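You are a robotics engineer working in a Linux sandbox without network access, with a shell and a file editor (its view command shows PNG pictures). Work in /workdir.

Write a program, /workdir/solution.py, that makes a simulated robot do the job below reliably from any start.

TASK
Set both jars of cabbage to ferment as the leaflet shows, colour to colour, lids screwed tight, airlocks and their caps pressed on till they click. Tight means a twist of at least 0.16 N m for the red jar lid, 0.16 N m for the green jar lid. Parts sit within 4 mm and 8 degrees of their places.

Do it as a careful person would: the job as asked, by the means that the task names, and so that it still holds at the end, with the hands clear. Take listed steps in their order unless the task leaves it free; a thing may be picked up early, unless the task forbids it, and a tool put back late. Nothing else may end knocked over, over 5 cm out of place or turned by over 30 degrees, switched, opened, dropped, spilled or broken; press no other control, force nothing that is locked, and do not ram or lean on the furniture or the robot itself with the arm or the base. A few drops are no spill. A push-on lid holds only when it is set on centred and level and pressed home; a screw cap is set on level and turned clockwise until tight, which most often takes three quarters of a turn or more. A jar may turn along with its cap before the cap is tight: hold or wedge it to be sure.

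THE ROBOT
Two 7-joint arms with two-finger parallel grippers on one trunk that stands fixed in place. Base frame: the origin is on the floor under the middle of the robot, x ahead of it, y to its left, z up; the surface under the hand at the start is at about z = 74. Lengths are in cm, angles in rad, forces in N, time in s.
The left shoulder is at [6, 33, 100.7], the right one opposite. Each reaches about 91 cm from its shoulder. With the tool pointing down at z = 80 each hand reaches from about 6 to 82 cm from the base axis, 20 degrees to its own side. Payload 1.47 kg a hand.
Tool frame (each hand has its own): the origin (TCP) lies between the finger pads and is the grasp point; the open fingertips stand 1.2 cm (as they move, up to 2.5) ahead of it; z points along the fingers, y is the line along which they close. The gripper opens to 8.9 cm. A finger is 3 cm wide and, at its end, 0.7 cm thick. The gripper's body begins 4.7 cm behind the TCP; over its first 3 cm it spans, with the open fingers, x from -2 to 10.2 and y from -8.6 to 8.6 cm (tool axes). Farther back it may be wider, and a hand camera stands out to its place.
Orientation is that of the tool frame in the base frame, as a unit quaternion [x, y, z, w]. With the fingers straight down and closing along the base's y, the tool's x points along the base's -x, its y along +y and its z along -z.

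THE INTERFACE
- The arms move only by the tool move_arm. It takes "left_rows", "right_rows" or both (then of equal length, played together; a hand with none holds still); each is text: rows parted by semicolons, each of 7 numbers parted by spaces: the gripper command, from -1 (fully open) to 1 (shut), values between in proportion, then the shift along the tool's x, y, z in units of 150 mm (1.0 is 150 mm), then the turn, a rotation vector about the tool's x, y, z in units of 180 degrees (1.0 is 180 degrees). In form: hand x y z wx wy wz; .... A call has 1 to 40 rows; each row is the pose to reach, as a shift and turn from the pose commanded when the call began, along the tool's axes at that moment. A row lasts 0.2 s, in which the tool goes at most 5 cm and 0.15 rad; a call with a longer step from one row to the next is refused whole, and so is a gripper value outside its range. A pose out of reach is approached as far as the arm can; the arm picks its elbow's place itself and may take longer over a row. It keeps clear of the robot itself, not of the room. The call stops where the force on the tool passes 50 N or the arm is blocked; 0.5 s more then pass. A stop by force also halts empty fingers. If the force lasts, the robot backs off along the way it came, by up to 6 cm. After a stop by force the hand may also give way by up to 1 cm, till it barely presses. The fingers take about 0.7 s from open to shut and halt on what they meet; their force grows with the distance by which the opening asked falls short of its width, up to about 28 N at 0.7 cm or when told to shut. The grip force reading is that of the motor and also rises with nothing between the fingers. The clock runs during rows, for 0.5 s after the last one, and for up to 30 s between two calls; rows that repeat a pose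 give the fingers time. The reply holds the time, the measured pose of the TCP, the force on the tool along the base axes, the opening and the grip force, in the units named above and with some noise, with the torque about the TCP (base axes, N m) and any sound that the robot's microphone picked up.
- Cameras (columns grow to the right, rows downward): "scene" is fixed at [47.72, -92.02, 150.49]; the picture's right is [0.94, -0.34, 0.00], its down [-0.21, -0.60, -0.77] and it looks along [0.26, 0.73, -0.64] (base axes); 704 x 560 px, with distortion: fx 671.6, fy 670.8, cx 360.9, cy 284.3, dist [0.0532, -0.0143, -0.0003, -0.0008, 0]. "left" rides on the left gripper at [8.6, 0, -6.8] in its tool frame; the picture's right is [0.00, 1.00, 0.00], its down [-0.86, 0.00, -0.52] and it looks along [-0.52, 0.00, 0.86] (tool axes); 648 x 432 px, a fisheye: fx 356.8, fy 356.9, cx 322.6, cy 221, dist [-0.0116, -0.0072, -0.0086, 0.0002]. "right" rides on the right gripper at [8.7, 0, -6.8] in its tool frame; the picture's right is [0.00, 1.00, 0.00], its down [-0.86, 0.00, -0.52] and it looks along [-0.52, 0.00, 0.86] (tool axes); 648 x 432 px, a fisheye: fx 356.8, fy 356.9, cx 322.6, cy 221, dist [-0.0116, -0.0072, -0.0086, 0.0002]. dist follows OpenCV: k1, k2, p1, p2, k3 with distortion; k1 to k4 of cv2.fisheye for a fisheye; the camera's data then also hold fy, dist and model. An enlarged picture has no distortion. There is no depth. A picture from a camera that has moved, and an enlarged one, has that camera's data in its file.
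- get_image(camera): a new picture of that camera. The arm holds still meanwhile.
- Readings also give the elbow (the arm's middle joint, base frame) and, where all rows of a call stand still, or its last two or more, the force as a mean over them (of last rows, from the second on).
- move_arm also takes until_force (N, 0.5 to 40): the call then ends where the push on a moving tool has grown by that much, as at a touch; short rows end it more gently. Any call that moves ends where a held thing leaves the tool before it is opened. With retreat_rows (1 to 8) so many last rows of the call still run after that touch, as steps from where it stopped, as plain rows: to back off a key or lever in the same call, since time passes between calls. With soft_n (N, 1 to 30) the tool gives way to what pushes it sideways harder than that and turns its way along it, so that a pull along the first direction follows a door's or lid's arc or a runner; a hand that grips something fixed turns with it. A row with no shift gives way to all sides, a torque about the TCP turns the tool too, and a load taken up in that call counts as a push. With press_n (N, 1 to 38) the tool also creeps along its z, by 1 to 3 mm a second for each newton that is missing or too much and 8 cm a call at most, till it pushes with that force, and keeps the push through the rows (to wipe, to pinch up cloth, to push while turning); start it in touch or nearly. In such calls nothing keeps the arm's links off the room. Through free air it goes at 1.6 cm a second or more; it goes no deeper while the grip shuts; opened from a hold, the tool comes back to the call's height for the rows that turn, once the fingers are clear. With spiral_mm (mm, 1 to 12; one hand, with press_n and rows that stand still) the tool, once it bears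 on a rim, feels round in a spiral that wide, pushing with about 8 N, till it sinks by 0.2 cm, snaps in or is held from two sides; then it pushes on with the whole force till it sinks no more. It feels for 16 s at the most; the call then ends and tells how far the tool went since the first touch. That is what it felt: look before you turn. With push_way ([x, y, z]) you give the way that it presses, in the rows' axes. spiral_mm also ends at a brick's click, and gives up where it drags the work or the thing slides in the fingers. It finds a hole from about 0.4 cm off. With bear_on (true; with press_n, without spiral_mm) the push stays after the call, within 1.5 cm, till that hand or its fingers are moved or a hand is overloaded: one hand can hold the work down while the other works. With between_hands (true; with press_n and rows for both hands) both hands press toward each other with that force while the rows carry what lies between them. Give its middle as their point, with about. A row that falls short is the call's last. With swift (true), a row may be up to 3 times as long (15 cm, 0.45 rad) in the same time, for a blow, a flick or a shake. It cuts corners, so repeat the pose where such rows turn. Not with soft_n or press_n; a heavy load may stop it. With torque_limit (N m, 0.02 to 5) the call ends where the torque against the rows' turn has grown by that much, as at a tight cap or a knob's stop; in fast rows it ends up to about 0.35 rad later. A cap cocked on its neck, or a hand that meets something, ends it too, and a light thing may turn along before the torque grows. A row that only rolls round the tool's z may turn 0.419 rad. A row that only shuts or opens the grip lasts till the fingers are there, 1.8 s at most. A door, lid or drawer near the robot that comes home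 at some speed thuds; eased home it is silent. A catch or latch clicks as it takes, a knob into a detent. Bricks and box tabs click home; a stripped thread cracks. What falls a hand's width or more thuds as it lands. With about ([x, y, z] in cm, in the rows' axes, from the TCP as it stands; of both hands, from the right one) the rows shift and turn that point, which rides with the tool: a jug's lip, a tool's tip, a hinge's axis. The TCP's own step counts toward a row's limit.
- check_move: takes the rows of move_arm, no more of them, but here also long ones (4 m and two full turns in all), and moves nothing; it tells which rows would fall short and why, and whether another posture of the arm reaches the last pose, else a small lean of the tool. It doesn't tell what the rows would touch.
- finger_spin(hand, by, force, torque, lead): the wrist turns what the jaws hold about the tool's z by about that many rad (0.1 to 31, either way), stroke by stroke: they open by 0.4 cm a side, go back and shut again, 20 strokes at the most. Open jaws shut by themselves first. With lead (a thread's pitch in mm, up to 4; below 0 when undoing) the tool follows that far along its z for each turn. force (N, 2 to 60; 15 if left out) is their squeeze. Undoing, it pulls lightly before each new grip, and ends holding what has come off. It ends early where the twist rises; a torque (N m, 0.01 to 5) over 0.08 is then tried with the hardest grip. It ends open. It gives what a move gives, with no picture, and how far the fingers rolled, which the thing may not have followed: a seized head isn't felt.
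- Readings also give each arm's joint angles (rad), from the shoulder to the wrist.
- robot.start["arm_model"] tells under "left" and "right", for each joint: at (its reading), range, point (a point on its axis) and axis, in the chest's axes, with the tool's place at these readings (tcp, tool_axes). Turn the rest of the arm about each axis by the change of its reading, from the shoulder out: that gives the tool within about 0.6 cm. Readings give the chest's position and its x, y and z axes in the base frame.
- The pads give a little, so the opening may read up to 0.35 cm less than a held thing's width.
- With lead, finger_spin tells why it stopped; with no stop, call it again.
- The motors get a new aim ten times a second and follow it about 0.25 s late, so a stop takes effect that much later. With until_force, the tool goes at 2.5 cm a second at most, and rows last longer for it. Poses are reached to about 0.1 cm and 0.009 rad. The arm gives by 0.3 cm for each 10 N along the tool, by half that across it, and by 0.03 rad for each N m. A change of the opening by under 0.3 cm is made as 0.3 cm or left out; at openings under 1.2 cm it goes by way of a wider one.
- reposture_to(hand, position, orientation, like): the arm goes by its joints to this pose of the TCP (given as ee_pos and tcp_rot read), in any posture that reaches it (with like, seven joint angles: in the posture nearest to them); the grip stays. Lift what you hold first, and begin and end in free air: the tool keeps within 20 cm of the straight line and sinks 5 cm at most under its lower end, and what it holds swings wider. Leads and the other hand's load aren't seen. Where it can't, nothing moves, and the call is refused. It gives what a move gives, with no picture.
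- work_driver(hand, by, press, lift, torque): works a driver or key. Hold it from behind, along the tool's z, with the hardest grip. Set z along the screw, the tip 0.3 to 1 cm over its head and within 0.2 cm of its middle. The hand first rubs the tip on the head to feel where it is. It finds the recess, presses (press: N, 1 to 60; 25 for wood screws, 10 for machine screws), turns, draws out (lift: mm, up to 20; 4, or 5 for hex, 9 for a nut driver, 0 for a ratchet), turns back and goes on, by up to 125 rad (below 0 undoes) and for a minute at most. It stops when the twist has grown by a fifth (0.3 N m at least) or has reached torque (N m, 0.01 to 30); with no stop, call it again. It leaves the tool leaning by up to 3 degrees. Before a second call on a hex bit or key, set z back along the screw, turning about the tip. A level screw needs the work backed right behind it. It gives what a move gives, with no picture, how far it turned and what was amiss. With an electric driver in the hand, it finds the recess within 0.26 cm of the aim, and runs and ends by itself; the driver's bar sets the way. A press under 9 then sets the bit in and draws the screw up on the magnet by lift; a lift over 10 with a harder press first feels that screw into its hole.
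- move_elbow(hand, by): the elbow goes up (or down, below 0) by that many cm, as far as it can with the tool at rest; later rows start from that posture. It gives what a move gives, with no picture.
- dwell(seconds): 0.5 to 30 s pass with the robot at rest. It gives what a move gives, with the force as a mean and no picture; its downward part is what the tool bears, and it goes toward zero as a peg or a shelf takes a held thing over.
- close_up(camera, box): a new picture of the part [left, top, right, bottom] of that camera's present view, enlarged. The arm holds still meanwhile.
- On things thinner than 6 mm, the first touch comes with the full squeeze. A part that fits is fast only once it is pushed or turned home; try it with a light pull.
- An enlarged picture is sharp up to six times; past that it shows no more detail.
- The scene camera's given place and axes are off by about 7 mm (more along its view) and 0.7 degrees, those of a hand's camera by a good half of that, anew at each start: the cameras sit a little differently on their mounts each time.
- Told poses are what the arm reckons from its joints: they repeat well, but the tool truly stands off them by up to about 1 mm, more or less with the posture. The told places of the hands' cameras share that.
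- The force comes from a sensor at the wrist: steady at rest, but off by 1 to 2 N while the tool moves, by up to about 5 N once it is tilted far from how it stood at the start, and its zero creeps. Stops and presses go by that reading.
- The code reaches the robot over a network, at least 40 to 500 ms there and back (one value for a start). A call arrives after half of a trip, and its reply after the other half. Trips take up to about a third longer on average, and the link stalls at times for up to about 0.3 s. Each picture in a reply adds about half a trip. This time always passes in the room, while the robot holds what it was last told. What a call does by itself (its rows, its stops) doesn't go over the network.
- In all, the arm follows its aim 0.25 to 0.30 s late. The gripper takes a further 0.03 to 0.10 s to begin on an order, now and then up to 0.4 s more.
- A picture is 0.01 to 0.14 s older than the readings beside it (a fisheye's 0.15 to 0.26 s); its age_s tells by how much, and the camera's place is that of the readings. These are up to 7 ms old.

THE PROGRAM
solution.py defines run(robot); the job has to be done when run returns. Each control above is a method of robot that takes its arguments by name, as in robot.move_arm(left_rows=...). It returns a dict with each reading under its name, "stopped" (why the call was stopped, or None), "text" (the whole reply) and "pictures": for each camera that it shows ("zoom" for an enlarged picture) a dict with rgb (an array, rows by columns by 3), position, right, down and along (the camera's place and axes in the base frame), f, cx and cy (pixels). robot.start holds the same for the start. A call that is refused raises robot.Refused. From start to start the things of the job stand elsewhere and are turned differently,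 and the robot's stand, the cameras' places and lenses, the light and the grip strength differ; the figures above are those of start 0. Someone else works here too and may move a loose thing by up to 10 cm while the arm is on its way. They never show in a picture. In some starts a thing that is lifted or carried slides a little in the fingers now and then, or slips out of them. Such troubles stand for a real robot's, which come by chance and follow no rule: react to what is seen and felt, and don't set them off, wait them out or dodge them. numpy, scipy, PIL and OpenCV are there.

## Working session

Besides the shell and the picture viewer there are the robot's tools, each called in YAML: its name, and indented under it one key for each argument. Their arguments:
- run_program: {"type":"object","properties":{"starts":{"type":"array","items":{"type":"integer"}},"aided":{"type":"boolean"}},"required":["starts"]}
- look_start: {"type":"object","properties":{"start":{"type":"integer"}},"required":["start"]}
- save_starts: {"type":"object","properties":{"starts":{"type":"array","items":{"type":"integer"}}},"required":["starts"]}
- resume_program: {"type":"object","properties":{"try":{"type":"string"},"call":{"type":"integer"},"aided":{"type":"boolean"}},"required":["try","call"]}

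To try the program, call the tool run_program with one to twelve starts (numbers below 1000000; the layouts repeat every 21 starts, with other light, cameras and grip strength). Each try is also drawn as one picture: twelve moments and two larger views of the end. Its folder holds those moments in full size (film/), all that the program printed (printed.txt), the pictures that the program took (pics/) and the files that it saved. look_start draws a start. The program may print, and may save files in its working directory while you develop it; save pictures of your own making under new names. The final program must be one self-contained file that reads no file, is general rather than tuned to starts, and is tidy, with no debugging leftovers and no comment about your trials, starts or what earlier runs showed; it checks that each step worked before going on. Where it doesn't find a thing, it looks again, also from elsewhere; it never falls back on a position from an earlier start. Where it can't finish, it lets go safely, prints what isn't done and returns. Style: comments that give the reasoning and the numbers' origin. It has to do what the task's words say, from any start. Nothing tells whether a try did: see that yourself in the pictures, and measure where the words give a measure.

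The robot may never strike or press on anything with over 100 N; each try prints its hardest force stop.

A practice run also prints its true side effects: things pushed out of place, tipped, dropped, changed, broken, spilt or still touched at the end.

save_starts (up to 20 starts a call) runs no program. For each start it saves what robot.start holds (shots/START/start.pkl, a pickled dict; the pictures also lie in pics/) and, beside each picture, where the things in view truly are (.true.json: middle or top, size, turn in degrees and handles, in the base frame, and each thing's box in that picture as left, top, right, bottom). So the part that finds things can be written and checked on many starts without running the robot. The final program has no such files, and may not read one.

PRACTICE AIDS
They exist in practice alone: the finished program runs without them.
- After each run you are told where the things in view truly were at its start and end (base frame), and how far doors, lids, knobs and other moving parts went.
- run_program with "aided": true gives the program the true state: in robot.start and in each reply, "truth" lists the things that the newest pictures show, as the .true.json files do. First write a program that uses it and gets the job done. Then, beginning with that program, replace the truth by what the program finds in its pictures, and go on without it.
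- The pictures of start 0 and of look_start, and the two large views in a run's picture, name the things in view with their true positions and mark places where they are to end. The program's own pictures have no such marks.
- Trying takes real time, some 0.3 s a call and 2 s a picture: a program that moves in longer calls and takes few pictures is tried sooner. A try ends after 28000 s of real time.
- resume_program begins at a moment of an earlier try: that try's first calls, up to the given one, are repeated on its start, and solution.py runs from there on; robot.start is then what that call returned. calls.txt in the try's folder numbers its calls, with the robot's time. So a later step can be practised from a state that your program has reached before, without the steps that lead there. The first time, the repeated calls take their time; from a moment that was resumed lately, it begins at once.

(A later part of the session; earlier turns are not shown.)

run_program:
  starts: [1000,1001,1002,1003,1004,1005,1006,1007,1008,1009,1010]
  aided: false

```text
start 1000: the program ran to its end; ended at 903 s after 429 calls; force stops 0; side effects: none; picture: runs/034_start1000/film.png
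truly, at the start (base frame, cm): jar stand middle [67.5, -16.0, 75.6], turned -86.0 degrees; red cabbage jar middle [60.7, 38.0, 77.0], turned 101.0 degrees; glass weight middle [56.5, 16.6, 77.1], turned 87.0 degrees; airlock float middle [64.5, 15.5, 77.5], turned -90.0 degrees; white cabbage jar middle [60.0, -52.1, 82.4], turned -101.0 degrees; glass weight middle [51.6, -54.5, 77.1], turned 94.0 degrees; airlock float middle [64.5, -43.5, 77.5], turned -90.0 degrees; red jar lid middle [49.1, -35.0, 76.9], turned -7.0 degrees; red airlock middle [73.0, 35.5, 75.6], turned 101.0 degrees; red airlock cap middle [72.6, -54.0, 76.3], turned 29.0 degrees; green jar lid middle [80.1, 19.4, 76.3], turned 144.0 degrees; green airlock middle [45.1, -44.8, 75.6], turned 126.0 degrees; green airlock cap middle [49.7, -10.4, 74.7], turned -169.0 degrees; fermenting set left board middle [63.5, 15.5, 74.8], turned -90.0 degrees; fermenting set right board middle [63.5, -43.5, 74.8], turned -90.0 degrees
truly, at the end (base frame, cm): jar stand middle [67.5, -16.0, 75.6], turned -86.0 degrees; red cabbage jar middle [67.1, -9.8, 82.0], turned -87.0 degrees; glass weight middle [67.0, -9.8, 87.0], turned 49.0 degrees; airlock float middle [67.1, -9.7, 93.1], turned -105.0 degrees; white cabbage jar middle [67.9, -22.1, 82.0], turned -88.0 degrees; glass weight middle [68.0, -22.1, 87.0], turned 167.0 degrees; red jar lid middle [67.1, -9.8, 88.8], turned 57.0 degrees; red airlock middle [67.1, -9.8, 92.6], turned 82.0 degrees; red airlock cap middle [67.1, -9.8, 95.8], turned 47.0 degrees; green jar lid middle [67.9, -22.1, 88.8], turned 129.0 degrees; green airlock middle [67.9, -22.1, 92.6], turned -63.0 degrees; green airlock cap middle [67.9, -22.1, 95.8], turned -109.0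 degrees
Setback: the green lid has moved.
Both jars are set up.

start 1001: the program ran to its end; ended at 957 s after 409 calls; force stops 0; side effects: none; picture: runs/034_start1001/film.png
truly, at the start (base frame, cm): jar stand middle [64.6, 6.6, 75.6], turned -83.0 degrees; red cabbage jar middle [72.7, 28.6, 82.4], turned 7.0 degrees; glass weight middle [53.6, 9.2, 75.5], turned 95.0 degrees; airlock float middle [64.3, 39.3, 77.5], turned -91.0 degrees; white cabbage jar middle [86.2, -23.5, 77.0], turned 3.0 degrees; glass weight middle [59.5, -30.2, 77.1], turned -106.0 degrees; airlock float middle [62.3, -22.4, 77.5], turned -90.0 degrees; red jar lid middle [48.6, -17.7, 76.9], turned -167.0 degrees; red airlock middle [75.1, 19.7, 75.6], turned 88.0 degrees; red airlock cap middle [61.4, -37.2, 74.7], turned 27.0 degrees; green jar lid middle [64.7, 27.2, 76.9], turned -3.0 degrees; green airlock middle [77.3, -40.4, 75.6], turned 89.0 degrees; green airlock cap middle [49.0, 18.1, 74.7], turned 16.0 degrees; fermenting set right board middle [61.3, -22.4, 74.8], turned -90.0 degrees; fermenting set left board middle [63.3, 39.3, 74.8], turned -91.0 degrees
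truly, at the end (base frame, cm): jar stand middle [64.5, 6.6, 75.6], turned -83.0 degrees; red cabbage jar middle [63.8, 12.6, 82.0], turned -84.0 degrees; glass weight middle [63.9, 12.6, 87.0], turned 126.0 degrees; white cabbage jar middle [65.3, 0.4, 82.0], turned 96.0 degrees; glass weight middle [65.5, 0.5, 87.0], turned -130.0 degrees; red jar lid middle [63.8, 12.6, 88.8], turned -115.0 degrees; red airlock middle [63.8, 12.6, 92.6], turned 64.0 degrees; red airlock cap middle [63.8, 12.6, 95.8], turned 143.0 degrees; green jar lid middle [65.3, 0.4, 88.8], turned -27.0 degrees; green airlock middle [65.3, 0.4, 92.6], turned -77.0 degrees; green airlock cap middle [65.3, 0.4, 95.8], turned 17.0 degrees
Both jars are set up.

start 1002: the program ran to its end; ended at 818 s after 437 calls; force stops 0; side effects: none; picture: runs/034_start1002/film.png
truly, at the start (base frame, cm): jar stand middle [62.5, -12.2, 75.6], turned -103.0 degrees; red cabbage jar middle [50.1, 11.9, 82.4], turned 55.0 degrees; glass weight middle [44.8, 1.6, 75.5], turned 140.0 degrees; airlock float middle [63.3, 19.9, 77.5], turned -92.0 degrees; white cabbage jar middle [85.1, -38.9, 77.0], turned -95.0 degrees; glass weight middle [74.7, -27.2, 76.3], turned -175.0 degrees; airlock float middle [62.1, -41.3, 77.5], turned -94.0 degrees; red jar lid middle [61.5, -55.4, 76.4], turned 51.0 degrees; red airlock middle [86.0, 25.9, 75.6], turned 166.0 degrees; red airlock cap middle [54.7, -31.6, 76.3], turned -64.0 degrees; green jar lid middle [62.1, 30.2, 76.9], turned -71.0 degrees; green airlock middle [87.4, -55.4, 75.6], turned -4.0 degrees; green airlock cap middle [44.4, -6.8, 74.7], turned -53.0 degrees; fermenting set right board middle [61.1, -41.2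, 74.8], turned -94.0 degrees; fermenting set left board middle [62.3, 19.9, 74.8], turned -92.0 degrees
truly, at the end (base frame, cm): jar stand middle [62.4, -12.3, 75.6], turned -104.0 degrees; red cabbage jar middle [63.8, -6.2, 82.0], turned 76.0 degrees; glass weight middle [63.9, -6.2, 87.0], turned 166.0 degrees; airlock float middle [63.8, -6.2, 93.1], turned -89.0 degrees; white cabbage jar middle [61.0, -18.4, 82.0], turned -104.0 degrees; glass weight middle [61.1, -18.4, 87.0], turned -166.0 degrees; red jar lid middle [63.8, -6.2, 88.8], turned 63.0 degrees; red airlock middle [63.8, -6.2, 92.6], turned 77.0 degrees; red airlock cap middle [63.8, -6.2, 95.8], turned -116.0 degrees; green jar lid middle [61.0, -18.4, 88.8], turned -121.0 degrees; green airlock middle [61.0, -18.4, 92.6], turned -32.0 degrees; green airlock cap middle [61.0, -18.4, 95.8], turned -80.0 degrees
Both jars are set up.

start 1003: the program ran to its end; ended at 897 s after 481 calls; force stops 1, the hardest at 50 N; side effects: none; picture: runs/034_start1003/film.png
truly, at the start (base frame, cm): jar stand middle [65.5, -0.5, 75.6], turned -92.0 degrees; red cabbage jar middle [50.1, 42.7, 82.4], turned 91.0 degrees; glass weight middle [73.1, 30.0, 77.1], turned 80.0 degrees; airlock float middle [62.0, 30.2, 77.5], turned -92.0 degrees; white cabbage jar middle [62.8, -52.3, 78.1], turned 7.0 degrees; glass weight middle [69.0, -18.6, 77.1], turned -6.0 degrees; airlock float middle [64.8, -29.4, 77.5], turned -87.0 degrees; red jar lid middle [49.6, 2.0, 75.3], turned 107.0 degrees; red airlock middle [80.3, 42.1, 75.6], turned -97.0 degrees; red airlock cap middle [49.5, -42.4, 75.7], turned -9.0 degrees; green jar lid middle [54.8, 24.2, 76.9], turned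 -21.0 degrees; green airlock middle [85.2, -25.0, 75.6], turned 95.0 degrees; green airlock cap middle [65.3, 44.4, 75.5], turned 74.0 degrees; fermenting set right board middle [63.8, -29.5, 74.8], turned -87.0 degrees; fermenting set left board middle [61.0, 30.2, 74.8], turned -92.0 degrees
truly, at the end (base frame, cm): jar stand middle [65.5, -0.5, 75.6], turned -94.0 degrees; red cabbage jar middle [65.9, 5.6, 82.0], turned 85.0 degrees; glass weight middle [65.1, -6.5, 87.0], turned -19.0 degrees; white cabbage jar middle [65.1, -6.7, 82.0], turned 86.0 degrees; glass weight middle [65.8, 5.7, 87.0], turned 26.0 degrees; red jar lid middle [65.9, 5.6, 88.8], turned 120.0 degrees; red airlock middle [65.9, 5.6, 92.6], turned -119.0 degrees; red airlock cap middle [65.9, 5.6, 95.8], turned 118.0 degrees; green jar lid middle [65.1, -6.7, 88.8], turned 19.0 degrees; green airlock middle [65.1, -6.7, 92.6], turned -158.0 degrees; green airlock cap middle [65.1, -6.7, 95.8], turned -29.0 degrees
Setback: the float has moved.
Both jars are set up.

start 1004: the program ran to its end; ended at 844 s after 464 calls; force stops 0; side effects: none; picture: runs/034_start1004/film.png
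truly, at the start (base frame, cm): jar stand middle [64.8, -3.0, 75.6], turned -93.0 degrees; red cabbage jar middle [70.5, 41.9, 80.8], turned 129.0 degrees; glass weight middle [76.6, 11.1, 76.4], turned -97.0 degrees; airlock float middle [65.1, 25.6, 77.5], turned -91.0 degrees; white cabbage jar middle [64.4, -47.0, 82.4], turned -104.0 degrees; glass weight middle [67.4, -28.4, 77.1], turned 15.0 degrees; airlock float middle [63.7, -34.5, 77.5], turned -86.0 degrees; red jar lid middle [46.3, -35.1, 76.4], turned -109.0 degrees; red airlock middle [46.4, 29.4, 75.6], turned -79.0 degrees; red airlock cap middle [49.8, -12.4, 74.7], turned 42.0 degrees; green jar lid middle [52.5, -1.8, 75.3], turned 132.0 degrees; green airlock middle [76.6, -8.9, 75.6], turned -44.0 degrees; green airlock cap middle [50.1, 38.9, 75.7], turned 160.0 degrees; fermenting set right board middle [62.7, -34.6, 74.8], turned -86.0 degrees; fermenting set left board middle [64.1, 25.6, 74.8], turned -91.0 degrees
truly, at the end (base frame, cm): jar stand middle [64.7, -3.0, 75.6], turned -96.0 degrees; red cabbage jar middle [65.3, 3.1, 82.0], turned 82.0 degrees; glass weight middle [65.4, 3.1, 87.0], turned 144.0 degrees; white cabbage jar middle [63.9, -9.2, 82.0], turned -96.0 degrees; glass weight middle [64.0, -9.2, 87.0], turned 24.0 degrees; red jar lid middle [65.3, 3.1, 88.8], turned 25.0 degrees; red airlock middle [65.3, 3.1, 92.6], turned -116.0 degrees; red airlock cap middle [65.3, 3.1, 95.8], turned 46.0 degrees; green jar lid middle [63.9, -9.2, 88.8], turned 92.0 degrees; green airlock middle [63.9, -9.2, 92.6], turned -153.0 degrees; green airlock cap middle [63.9, -9.2, 95.8], turned 32.0 degrees
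Setback: the red airlock has moved.
Both jars are set up.

start 1005: the program ran to its end; ended at 930 s after 498 calls; force stops 0; side effects: none; picture: runs/034_start1005/film.png
truly, at the start (base frame, cm): jar stand middle [65.8, -4.5, 75.6], turned -110.0 degrees; red cabbage jar middle [67.8, 45.9, 80.8], turned -31.0 degrees; glass weight middle [51.1, -4.7, 75.5], turned 109.0 degrees; airlock float middle [64.2, 28.9, 77.5], turned -91.0 degrees; white cabbage jar middle [90.3, -42.7, 77.5], turned -92.0 degrees; glass weight middle [45.1, -24.8, 75.5], turned -60.0 degrees; airlock float middle [64.7, -34.5, 77.5], turned -91.0 degrees; red jar lid middle [54.4, -30.5, 76.9], turned 100.0 degrees; red airlock middle [72.3, 35.8, 78.1], turned -91.0 degrees; red airlock cap middle [70.6, -31.8, 76.3], turned -162.0 degrees; green jar lid middle [48.5, 8.5, 75.3], turned 17.0 degrees; green airlock middle [65.9, -49.2, 75.6], turned -83.0 degrees; green airlock cap middle [69.7, 25.4, 76.3], turned 21.0 degrees; fermenting set left board middle [63.2, 28.9, 74.8], turned -91.0 degrees; fermenting set right board middle [63.7, -34.5, 74.8], turned -91.0 degrees
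truly, at the end (base frame, cm): jar stand middle [65.9, -4.5, 75.6], turned -112.0 degrees; red cabbage jar middle [68.2, 1.2, 82.0], turned -114.0 degrees; glass weight middle [68.2, 1.2, 87.0], turned 142.0 degrees; white cabbage jar middle [63.7, -10.3, 82.0], turned -113.0 degrees; glass weight middle [63.8, -10.4, 87.0], turned 22.0 degrees; red jar lid middle [68.2, 1.2, 88.8], turned -176.0 degrees; red airlock middle [68.2, 1.2, 92.6], turned -117.0 degrees; red airlock cap middle [68.2, 1.2, 95.8], turned -157.0 degrees; green jar lid middle [63.7, -10.3, 88.8], turned -1.0 degrees; green airlock middle [63.7, -10.3, 92.6], turned 135.0 degrees; green airlock cap middle [63.7, -10.3, 95.8], turned -31.0 degrees
Setback: the green jar slipped out of the fingers.
Setback: the green jar slipped out of the fingers.
Setback: the green jar has moved.
Both jars are set up.

start 1006: the program ran to its end; ended at 956 s after 444 calls; force stops 0; side effects: none; picture: runs/034_start1006/film.png
truly, at the start (base frame, cm): jar stand middle [63.5, 4.8, 75.6], turned -87.0 degrees; red cabbage jar middle [60.1, 46.6, 82.4], turned -162.0 degrees; glass weight middle [52.5, 28.2, 77.1], turned -122.0 degrees; airlock float middle [62.3, 34.2, 77.5], turned -95.0 degrees; white cabbage jar middle [58.3, -27.5, 82.4], turned -180.0 degrees; glass weight middle [47.2, -22.0, 76.5], turned 109.0 degrees; airlock float middle [64.5, -23.5, 77.5], turned -90.0 degrees; red jar lid middle [60.6, -39.9, 75.3], turned -47.0 degrees; red airlock middle [83.9, 42.8, 75.6], turned 79.0 degrees; red airlock cap middle [45.1, -14.6, 74.7], turned -5.0 degrees; green jar lid middle [46.7, 46.6, 76.3], turned 112.0 degrees; green airlock middle [76.5, -1.5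, 75.6], turned 17.0 degrees; green airlock cap middle [74.9, 32.9, 76.3], turned -97.0 degrees; fermenting set right board middle [63.5, -23.5, 74.8], turned -90.0 degrees; fermenting set left board middle [61.3, 34.2, 74.8], turned -95.0 degrees
truly, at the end (base frame, cm): jar stand middle [63.4, 4.9, 75.6], turned -88.0 degrees; red cabbage jar middle [63.2, 11.1, 82.0], turned 91.0 degrees; glass weight middle [63.3, 11.1, 87.0], turned -178.0 degrees; white cabbage jar middle [63.7, -1.4, 82.0], turned -90.0 degrees; glass weight middle [63.8, -1.4, 87.0], turned 137.0 degrees; red jar lid middle [63.2, 11.1, 88.8], turned 45.0 degrees; red airlock middle [63.2, 11.1, 92.6], turned -60.0 degrees; red airlock cap middle [63.2, 11.1, 95.8], turned 7.0 degrees; green jar lid middle [63.7, -1.4, 88.8], turned -73.0 degrees; green airlock middle [63.7, -1.4, 92.6], turned -59.0 degrees; green airlock cap middle [63.7, -1.4, 95.8], turned -150.0 degrees
Setback: the red lid has moved.
Both jars are set up.

start 1007: the program ran to its end; ended at 883 s after 450 calls; force stops 0; side effects: none; picture: runs/034_start1007/film.png
truly, at the start (base frame, cm): jar stand middle [60.7, -3.0, 75.6], turned -95.0 degrees; red cabbage jar middle [47.0, 7.3, 80.8], turned -107.0 degrees; glass weight middle [70.7, 18.5, 77.1], turned -48.0 degrees; airlock float middle [63.0, 28.5, 77.5], turned -89.0 degrees; white cabbage jar middle [70.9, -32.1, 82.4], turned 73.0 degrees; glass weight middle [63.1, -44.4, 77.1], turned 173.0 degrees; airlock float middle [64.2, -32.5, 77.5], turned -92.0 degrees; red jar lid middle [45.1, -36.8, 75.3], turned 146.0 degrees; red airlock middle [72.1, 1.1, 75.6], turned 118.0 degrees; red airlock cap middle [56.0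, -31.2, 76.3], turned 49.0 degrees; green jar lid middle [47.5, 38.3, 76.9], turned 92.0 degrees; green airlock middle [66.3, -53.2, 75.6], turned -126.0 degrees; green airlock cap middle [59.2, 34.1, 76.3], turned -29.0 degrees; fermenting set left board middle [62.0, 28.5, 74.8], turned -89.0 degrees; fermenting set right board middle [63.2, -32.4, 74.8], turned -92.0 degrees
truly, at the end (base frame, cm): jar stand middle [60.6, -3.0, 75.6], turned -97.0 degrees; red cabbage jar middle [61.3, 3.2, 82.0], turned -98.0 degrees; glass weight middle [61.4, 3.3, 87.0], turned -54.0 degrees; white cabbage jar middle [59.9, -9.1, 82.0], turned 82.0 degrees; glass weight middle [60.0, -9.1, 87.0], turned -159.0 degrees; red jar lid middle [61.3, 3.2, 88.8], turned 179.0 degrees; red airlock middle [61.3, 3.2, 92.6], turned -105.0 degrees; red airlock cap middle [61.3, 3.2, 95.8], turned 171.0 degrees; green jar lid middle [59.9, -9.1, 88.8], turned 57.0 degrees; green airlock middle [59.9, -9.1, 92.6], turned -53.0 degrees; green airlock cap middle [59.9, -9.1, 95.8], turned -95.0 degrees
Setback: the weight has moved.
Setback: the weight slipped out of the fingers.
Both jars are set up.

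start 1008: the program ran to its end; ended at 872 s after 452 calls; force stops 0; side effects: none; picture: runs/034_start1008/film.png
truly, at the start (base frame, cm): jar stand middle [63.5, -9.0, 75.6], turned -90.0 degrees; red cabbage jar middle [52.3, 14.6, 82.4], turned -35.0 degrees; glass weight middle [48.2, 0.1, 75.5], turned 88.0 degrees; airlock float middle [65.0, 22.8, 77.5], turned -90.0 degrees; white cabbage jar middle [54.3, -44.6, 82.4], turned 178.0 degrees; glass weight middle [62.4, -33.8, 77.1], turned 91.0 degrees; airlock float middle [64.5, -38.5, 77.5], turned -90.0 degrees; red jar lid middle [74.5, -9.8, 75.3], turned -156.0 degrees; red airlock middle [45.8, 28.9, 75.6], turned 105.0 degrees; red airlock cap middle [71.7, -38.3, 76.3], turned -12.0 degrees; green jar lid middle [51.8, -19.2, 75.3], turned 50.0 degrees; green airlock middle [88.8, -54.3, 75.6], turned -128.0 degrees; green airlock cap middle [61.5, 29.0, 76.3], turned 1.0 degrees; fermenting set left board middle [64.0, 22.8, 74.8], turned -90.0 degrees; fermenting set right board middle [63.5, -38.5, 74.8], turned -90.0 degrees
truly, at the end (base frame, cm): jar stand middle [63.5, -9.0, 75.6], turned -90.0 degrees; red cabbage jar middle [63.6, -2.7, 82.0], turned -92.0 degrees; glass weight middle [63.6, -2.7, 87.0], turned 41.0 degrees; white cabbage jar middle [63.5, -15.2, 82.0], turned -91.0 degrees; glass weight middle [63.6, -15.3, 87.0], turned 119.0 degrees; red jar lid middle [63.6, -2.7, 88.8], turned -141.0 degrees; red airlock middle [63.6, -2.7, 92.6], turned 76.0 degrees; red airlock cap middle [63.6, -2.7, 95.8], turned -9.0 degrees; green jar lid middle [63.5, -15.2, 88.8], turned 84.0 degrees; green airlock middle [63.5, -15.2, 92.6], turned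 -131.0 degrees; green airlock cap middle [63.5, -15.2, 95.8], turned -10.0 degrees
Both jars are set up.

start 1009: the program ran to its end; ended at 1214 s after 636 calls; force stops 0; side effects: none; picture: runs/034_start1009/film.png
truly, at the start (base frame, cm): jar stand middle [64.2, -2.8, 75.6], turned -89.0 degrees; red cabbage jar middle [49.2, 27.7, 82.4], turned -114.0 degrees; glass weight middle [78.5, 40.5, 75.5], turned 64.0 degrees; airlock float middle [64.5, 25.5, 77.5], turned -90.0 degrees; white cabbage jar middle [49.9, -4.1, 80.8], turned 104.0 degrees; glass weight middle [53.4, -14.1, 75.5], turned -9.0 degrees; airlock float middle [64.5, -33.5, 77.5], turned -90.0 degrees; red jar lid middle [66.3, -50.5, 75.3], turned 110.0 degrees; red airlock middle [47.6, 4.9, 75.6], turned 129.0 degrees; red airlock cap middle [67.2, -28.3, 76.3], turned -60.0 degrees; green jar lid middle [74.6, 17.6, 76.9], turned -4.0 degrees; green airlock middle [73.9, -10.0, 75.6], turned -75.0 degrees; green airlock cap middle [62.1, 40.9, 74.7], turned -178.0 degrees; fermenting set left board middle [63.5, 25.5, 74.8], turned -90.0 degrees; fermenting set right board middle [63.5, -33.5, 74.8], turned -90.0 degrees
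truly, at the end (base frame, cm): jar stand middle [64.2, -2.7, 75.6], turned -90.0 degrees; red cabbage jar middle [64.2, 3.4, 82.0], turned -90.0 degrees; glass weight middle [64.2, -9.0, 87.0], turned -32.0 degrees; airlock float middle [65.7, 16.5, 76.6], turned 4.0 degrees; white cabbage jar middle [64.2, -8.9, 82.0], turned 89.0 degrees; glass weight middle [64.3, 3.4, 87.0], turned -7.0 degrees; red jar lid middle [64.2, 3.4, 88.8], turned -153.0 degrees; red airlock middle [64.2, 3.4, 92.6], turned 135.0 degrees; red airlock cap middle [64.2, 3.4, 95.8], turned -1.0 degrees; green jar lid middle [64.2, -8.9, 88.8], turned -31.0 degrees; green airlock middle [64.2, -8.9, 92.6], turned -66.0 degrees; green airlock cap middle [64.2, -8.9, 95.8], turned 89.0 degrees
Setback: the float slipped out of the fingers.
Setback: the red cap did not click.
Setback: the red cap does not go onto its seat.
Both jars are set up.

start 1010: the program ran to its end; ended at 844 s after 446 calls; force stops 0; side effects: none; picture: runs/034_start1010/film.png
truly, at the start (base frame, cm): jar stand middle [62.1, -3.9, 75.6], turned -93.0 degrees; red cabbage jar middle [49.2, 30.6, 82.4], turned 146.0 degrees; glass weight middle [77.1, -1.0, 75.5], turned 176.0 degrees; airlock float middle [64.1, 24.9, 77.5], turned -88.0 degrees; white cabbage jar middle [50.4, -14.5, 80.8], turned -15.0 degrees; glass weight middle [80.7, -46.0, 76.3], turned -46.0 degrees; airlock float middle [64.5, -33.5, 77.5], turned -90.0 degrees; red jar lid middle [46.9, 0.5, 75.3], turned 156.0 degrees; red airlock middle [74.3, 7.1, 75.6], turned 177.0 degrees; red airlock cap middle [56.0, -42.4, 76.3], turned 165.0 degrees; green jar lid middle [75.3, 28.8, 76.9], turned -107.0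 degrees; green airlock middle [46.4, -39.1, 75.6], turned 95.0 degrees; green airlock cap middle [69.0, 42.0, 74.7], turned -142.0 degrees; fermenting set left board middle [63.1, 24.9, 74.8], turned -88.0 degrees; fermenting set right board middle [63.5, -33.5, 74.8], turned -90.0 degrees
truly, at the end (base frame, cm): jar stand middle [62.1, -3.8, 75.6], turned -96.0 degrees; red cabbage jar middle [62.7, 2.3, 82.0], turned 83.0 degrees; glass weight middle [62.8, 2.3, 87.0], turned -157.0 degrees; white cabbage jar middle [61.5, -10.0, 82.0], turned -96.0 degrees; glass weight middle [61.6, -10.1, 87.0], turned 145.0 degrees; red jar lid middle [62.7, 2.3, 88.8], turned 164.0 degrees; red airlock middle [62.7, 2.3, 92.6], turned 67.0 degrees; red airlock cap middle [62.7, 2.3, 95.8], turned -53.0 degrees; green jar lid middle [61.5, -10.0, 88.8], turned -84.0 degrees; green airlock middle [61.5, -10.0, 92.6], turned -80.0 degrees; green airlock cap middle [61.5, -10.0, 95.8], turned 140.0 degrees
Both jars are set up.
```

View /workdir/runs/034_start1009/film.png

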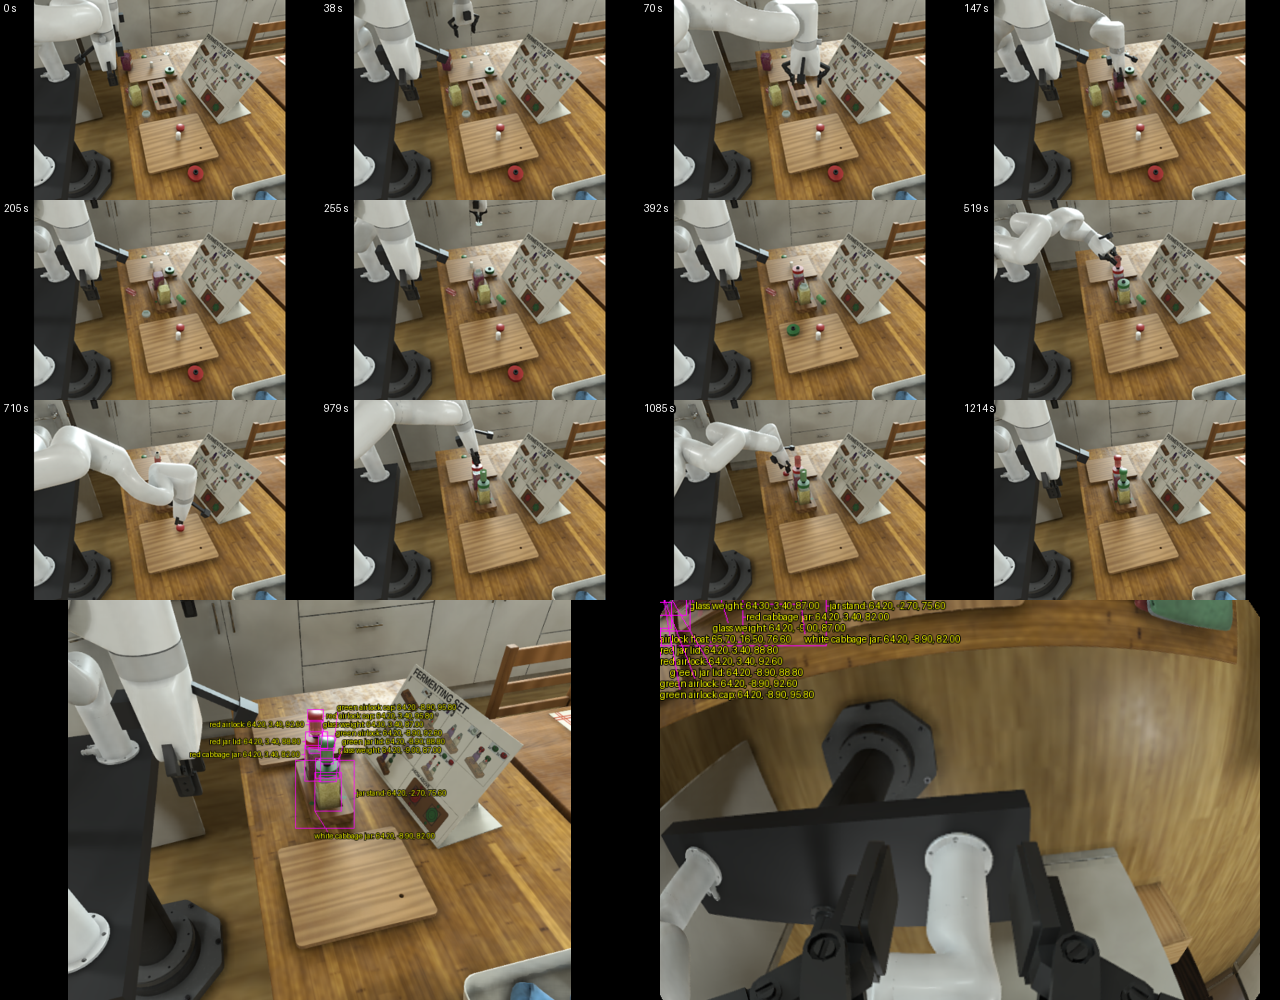

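```bash
cd /workdir && ls runs/034_start1009 && ls runs/034_start1009/pics | wc -l && sed -n '1,3p' runs/034_start1009/calls.txt | cut -c1-250 && sed -n '330,636p' runs/034_start1009/calls.txt | cut -c1-110
```

```text
calls.txt
film
film.png
pics
printed.txt
solution.py
320
1 3.8 s reposture_to
2 7.5 s reposture_to
3 8.1 s get_image
330 686.9 s close_up
331 690.3 s move_arm
332 690.9 s close_up
333 691.6 s close_up
334 692.3 s close_up
335 694.9 s move_arm
336 695.9 s move_arm
337 701.9 s move_arm
338 703.1 s move_arm
339 704.3 s move_arm
340 704.9 s close_up
341 706.5 s reposture_to
342 708.0 s reposture_to
343 708.5 s get_image
344 710.4 s reposture_to
345 711.0 s get_image
346 712.5 s move_arm
347 715.3 s reposture_to
348 715.9 s get_image
349 718.3 s move_arm
350 719.7 s move_arm
351 721.1 s move_arm
352 723.0 s reposture_to
353 724.5 s reposture_to
354 725.0 s close_up
355 728.5 s move_arm
356 729.1 s close_up
357 729.8 s close_up
358 730.5 s close_up
359 735.1 s move_arm
360 736.1 s move_arm
361 737.1 s move_arm
362 738.1 s move_arm
363 739.9 s move_arm
364 743.1 s move_arm
365 746.2 s move_arm
366 747.2 s move_arm
367 749.7 s move_arm
368 750.3 s close_up
369 753.9 s move_arm
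370 754.5 s close_up
371 755.2 s close_up
372 756.0 s close_up
373 758.5 s move_arm
374 759.7 s move_arm
375 761.9 s move_arm
376 765.1 s move_arm
377 768.8 s move_arm
378 770.2 s move_arm
379 771.6 s move_arm
380 772.8 s move_arm
381 774.0 s move_arm
382 775.2 s move_arm
383 776.4 s move_arm
384 777.4 s move_arm
385 779.0 s move_arm
386 780.2 s move_arm
387 781.4 s move_arm
388 783.1 s reposture_to
389 784.3 s move_arm
390 785.5 s move_arm
391 786.9 s move_arm
392 788.3 s move_arm
393 789.7 s move_arm
394 791.1 s move_arm
395 792.5 s move_arm
396 794.4 s move_arm
397 795.8 s move_arm
398 797.7 s move_arm
399 799.1 s move_arm
400 800.5 s move_arm
401 801.9 s move_arm
402 803.4 s move_arm
403 804.8 s move_arm
404 806.2 s move_arm
405 807.9 s move_arm
406 809.3 s move_arm
407 810.7 s move_arm
408 812.1 s move_arm
409 813.5 s move_arm
410 815.1 s move_arm
411 816.4 s move_arm
412 817.4 s move_arm
413 818.8 s move_arm
414 820.0 s move_arm
415 822.7 s reposture_to
416 825.3 s reposture_to
417 825.9 s get_image
418 828.5 s reposture_to
419 829.1 s get_image
420 832.3 s reposture_to
421 832.8 s get_image
422 835.1 s reposture_to
423 835.7 s get_image
424 838.8 s reposture_to
425 839.4 s get_image
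426 842.0 s reposture_to
427 842.5 s get_image
428 845.6 s reposture_to
429 847.7 s reposture_to
430 848.3 s get_image
431 849.8 s reposture_to
432 852.5 s reposture_to
433 853.1 s get_image
434 854.8 s move_arm
435 859.0 s reposture_to
436 860.3 s reposture_to
437 860.8 s get_image
438 863.2 s move_arm
439 864.6 s move_arm
440 866.0 s move_arm
441 868.0 s reposture_to
442 869.7 s reposture_to
443 870.3 s close_up
444 873.4 s move_arm
445 873.9 s close_up
446 874.7 s close_up
447 875.4 s close_up
448 878.9 s move_arm
449 880.0 s move_arm
450 881.0 s move_arm
451 882.5 s move_arm
452 884.5 s move_arm
453 887.7 s move_arm
454 891.5 s move_arm
455 892.5 s move_arm
456 894.2 s move_arm
457 894.8 s close_up
458 900.0 s move_arm
459 900.5 s close_up
460 901.3 s close_up
461 902.0 s close_up
462 907.0 s move_arm
463 908.1 s move_arm
464 909.1 s move_arm
465 910.2 s move_arm
466 911.8 s move_arm
467 915.1 s move_arm
468 917.9 s move_arm
469 918.9 s move_arm
470 919.9 s move_arm
471 921.7 s move_arm
472 925.0 s move_arm
473 927.7 s move_arm
474 928.7 s move_arm
475 929.7 s move_arm
476 930.7 s move_arm
477 931.7 s move_arm
478 933.5 s move_arm
479 936.7 s move_arm
480 939.8 s move_arm
481 940.8 s move_arm
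482 941.8 s move_arm
483 942.8 s move_arm
484 944.4 s move_arm
485 947.6 s move_arm
486 950.5 s move_arm
487 951.5 s move_arm
488 952.5 s move_arm
489 953.6 s move_arm
490 955.5 s move_arm
491 958.7 s move_arm
492 961.7 s move_arm
493 962.7 s move_arm
494 963.7 s move_arm
495 965.3 s move_arm
496 968.5 s move_arm
497 971.4 s move_arm
498 972.4 s move_arm
499 974.0 s move_arm
500 974.5 s close_up
501 978.9 s move_arm
502 979.5 s close_up
503 980.3 s close_up
504 981.0 s close_up
505 985.4 s move_arm
506 986.4 s move_arm
507 987.4 s move_arm
508 989.1 s move_arm
509 992.3 s move_arm
510 995.1 s move_arm
511 996.1 s move_arm
512 997.2 s move_arm
513 999.0 s move_arm
514 1002.2 s move_arm
515 1005.2 s move_arm
516 1006.2 s move_arm
517 1007.2 s move_arm
518 1008.2 s move_arm
519 1010.0 s move_arm
520 1013.2 s move_arm
521 1016.2 s move_arm
522 1017.2 s move_arm
523 1018.2 s move_arm
524 1020.1 s move_arm
525 1023.3 s move_arm
526 1026.1 s move_arm
527 1027.1 s move_arm
528 1028.1 s move_arm
529 1029.1 s move_arm
530 1030.9 s move_arm
531 1034.1 s move_arm
532 1037.0 s move_arm
533 1038.0 s move_arm
534 1039.1 s move_arm
535 1040.1 s move_arm
536 1041.3 s move_arm
537 1043.3 s move_arm
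538 1046.5 s move_arm
539 1049.5 s move_arm
540 1050.5 s move_arm
541 1051.5 s move_arm
542 1053.3 s move_arm
543 1056.5 s move_arm
544 1059.6 s move_arm
545 1060.7 s move_arm
546 1061.7 s move_arm
547 1062.7 s move_arm
548 1064.5 s move_arm
549 1067.7 s move_arm
550 1070.6 s move_arm
551 1071.7 s move_arm
552 1074.1 s move_arm
553 1075.8 s reposture_to
554 1077.2 s reposture_to
555 1077.8 s close_up
556 1078.5 s close_up
557 1080.5 s move_arm
558 1082.9 s move_arm
559 1084.1 s move_arm
560 1085.3 s move_arm
561 1087.7 s reposture_to
562 1090.7 s reposture_to
563 1093.5 s reposture_to
564 1094.1 s get_image
565 1095.9 s reposture_to
566 1099.2 s reposture_to
567 1099.7 s get_image
568 1101.6 s reposture_to
569 1102.2 s get_image
570 1104.6 s reposture_to
571 1105.1 s get_image
572 1107.9 s reposture_to
573 1110.9 s reposture_to
574 1113.2 s reposture_to
575 1113.8 s get_image
576 1116.2 s move_arm
577 1117.4 s move_arm
578 1118.8 s move_arm
579 1120.5 s reposture_to
580 1122.1 s reposture_to
581 1122.7 s close_up
582 1125.0 s move_arm
583 1125.5 s close_up
584 1126.3 s close_up
585 1127.0 s close_up
586 1130.2 s move_arm
587 1131.2 s move_arm
588 1135.6 s move_arm
589 1137.0 s move_arm
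590 1138.4 s move_arm
591 1139.4 s move_arm
592 1140.7 s move_arm
593 1142.3 s move_arm
594 1143.5 s move_arm
595 1148.8 s move_arm
596 1150.2 s move_arm
597 1151.4 s move_arm
598 1153.0 s move_arm
599 1154.4 s move_arm
600 1155.8 s move_arm
601 1157.4 s move_arm
602 1158.4 s move_arm
603 1159.8 s move_arm
604 1161.1 s move_arm
605 1161.7 s close_up
606 1165.3 s reposture_to
607 1167.4 s reposture_to
608 1168.0 s get_image
609 1170.0 s reposture_to
610 1170.5 s get_image
611 1172.0 s move_arm
612 1174.9 s reposture_to
613 1175.4 s get_image
614 1177.9 s move_arm
615 1179.2 s move_arm
616 1180.6 s move_arm
617 1184.0 s reposture_to
618 1186.0 s reposture_to
619 1186.6 s close_up
620 1189.8 s move_arm
621 1190.4 s close_up
622 1191.2 s close_up
623 1191.9 s close_up
624 1194.6 s move_arm
625 1195.6 s move_arm
626 1199.9 s move_arm
627 1201.3 s move_arm
628 1202.7 s move_arm
629 1203.7 s move_arm
630 1204.6 s move_arm
631 1205.7 s move_arm
632 1206.9 s move_arm
633 1208.1 s move_arm
634 1209.4 s move_arm
635 1210.0 s close_up
636 1213.4 s reposture_to
```

```bash
cd /workdir && ls runs/034_start1009/pics | grep png | sed -n '75,160p' | tr '\n' ' '; cat dev/mont.py; sed -n '268,330p' runs/034_start1009/calls.txt | tr '\n' ';'
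```

```text
255_zoom.png 256_zoom.png 268_zoom.png 272_right.png 275_right.png 278_right.png 285_zoom.png 287_zoom.png 288_zoom.png 289_zoom.png 302_zoom.png 306_left.png 308_left.png 311_left.png 322_left.png 325_left.png 327_left.png 329_left.png 331_left.png 334_left.png 340_right.png 346_zoom.png 348_zoom.png 349_zoom.png 350_zoom.png 356_zoom.png 359_right.png 361_right.png 364_right.png 370_zoom.png 372_zoom.png 373_zoom.png 374_zoom.png 380_zoom.png 383_right.png 386_right.png 389_right.png 395_zoom.png 397_zoom.png 398_zoom.png 399_zoom.png 410_zoom.png 412_zoom.png 413_zoom.png 414_zoom.png 460_left.png 462_left.png 465_left.png 467_left.png 469_left.png 471_left.png 474_right.png 477_right.png 481_right.png 487_zoom.png 489_zoom.png 490_zoom.png 491_zoom.png 502_zoom.png 504_zoom.png 505_zoom.png 506_zoom.png 546_zoom.png 549_zoom.png 550_zoom.png 551_zoom.png 603_zoom.png 604_zoom.png 613_left.png 616_left.png 618_left.png 620_left.png 624_right.png 630_zoom.png 632_zoom.png 633_zoom.png 634_zoom.png 655_zoom.png 658_left.png 660_left.png 663_left.png 669_zoom.png 671_zoom.png 672_zoom.png 673_zoom.png 686_zoom.png import sys,glob
from PIL import Image,ImageDraw
def mont(files,out,cols=3,w=648):
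    ims=[Image.open(f).convert('RGB') if isinstance(f,str) else Image.fromarray(f) for f in files]
    ims=[m.resize((w,int(m.height*w/m.width)),Image.LANCZOS) if m.width!=w else m for m in ims]
    h=max(m.height for m in ims);o=Image.new('RGB',(cols*w,h*((len(ims)+cols-1)//cols)))
    for i,m in enumerate(ims):
        if isinstance(files[i],str): ImageDraw.Draw(m).text((3,3),'/'.join(files[i].split('/')[-3:])[-45:],fill=(255,255,0))
        o.paste(m,((i%cols)*w,(i//cols)*h))
    o.save(out)
if __name__=='__main__':
    mont(sys.argv[3:],'/tmp/a.png',int(sys.argv[1]),int(sys.argv[2]))
268 587.0 s reposture_to;269 587.5 s get_image;270 589.3 s reposture_to;271 589.9 s get_image;272 591.5 s move_arm;273 596.0 s move_arm;274 596.6 s get_image;275 599.0 s move_arm;276 600.2 s move_arm;277 601.8 s move_arm;278 604.1 s reposture_to;279 605.7 s reposture_to;280 608.0 s dwell;281 609.4 s move_arm;282 610.6 s move_arm;283 612.4 s reposture_to;284 613.0 s get_image;285 615.8 s reposture_to;286 617.3 s reposture_to;287 617.9 s get_image;288 620.4 s reposture_to;289 621.0 s get_image;290 623.1 s reposture_to;291 623.7 s get_image;292 626.5 s reposture_to;293 627.1 s get_image;294 629.2 s reposture_to;295 632.0 s reposture_to;296 632.5 s get_image;297 635.9 s reposture_to;298 637.1 s move_arm;299 639.4 s reposture_to;300 640.8 s reposture_to;301 641.4 s get_image;302 643.8 s move_arm;303 645.1 s move_arm;304 646.5 s move_arm;305 648.1 s reposture_to;306 649.9 s reposture_to;307 650.5 s close_up;308 654.3 s move_arm;309 654.9 s close_up;310 655.6 s close_up;311 656.3 s close_up;312 659.2 s move_arm;313 660.1 s move_arm;314 665.0 s move_arm;315 666.5 s move_arm;316 667.9 s move_arm;317 668.4 s close_up;318 670.2 s reposture_to;319 671.6 s reposture_to;320 672.2 s get_image;321 674.2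 s reposture_to;322 674.8 s get_image;323 676.8 s reposture_to;324 677.3 s get_image;325 679.8 s move_arm;326 681.0 s move_arm;327 682.4 s move_arm;328 685.1 s reposture_to;329 686.3 s reposture_to;330 686.9 s close_up;
```

```bash
cd /workdir/runs/034_start1009/pics && python3 /workdir/dev/mont.py 4 480 306_left.png 308_left.png 311_left.png 322_left.png 325_left.png 327_left.png 329_left.png 331_left.png 334_left.png 340_right.png 346_zoom.png 356_zoom.png 359_right.png 361_right.png 364_right.png 380_zoom.png && cp /tmp/a.png /tmp/a1.png; python3 /workdir/dev/mont.py 6 320 349_zoom.png 350_zoom.png 370_zoom.png 372_zoom.png 373_zoom.png 374_zoom.png 395_zoom.png 397_zoom.png 398_zoom.png 399_zoom.png 410_zoom.png 412_zoom.png 413_zoom.png 414_zoom.png 487_zoom.png 489_zoom.png 490_zoom.png 491_zoom.png; cp /tmp/a.png /tmp/a2.png
```

```text
(no output)
```

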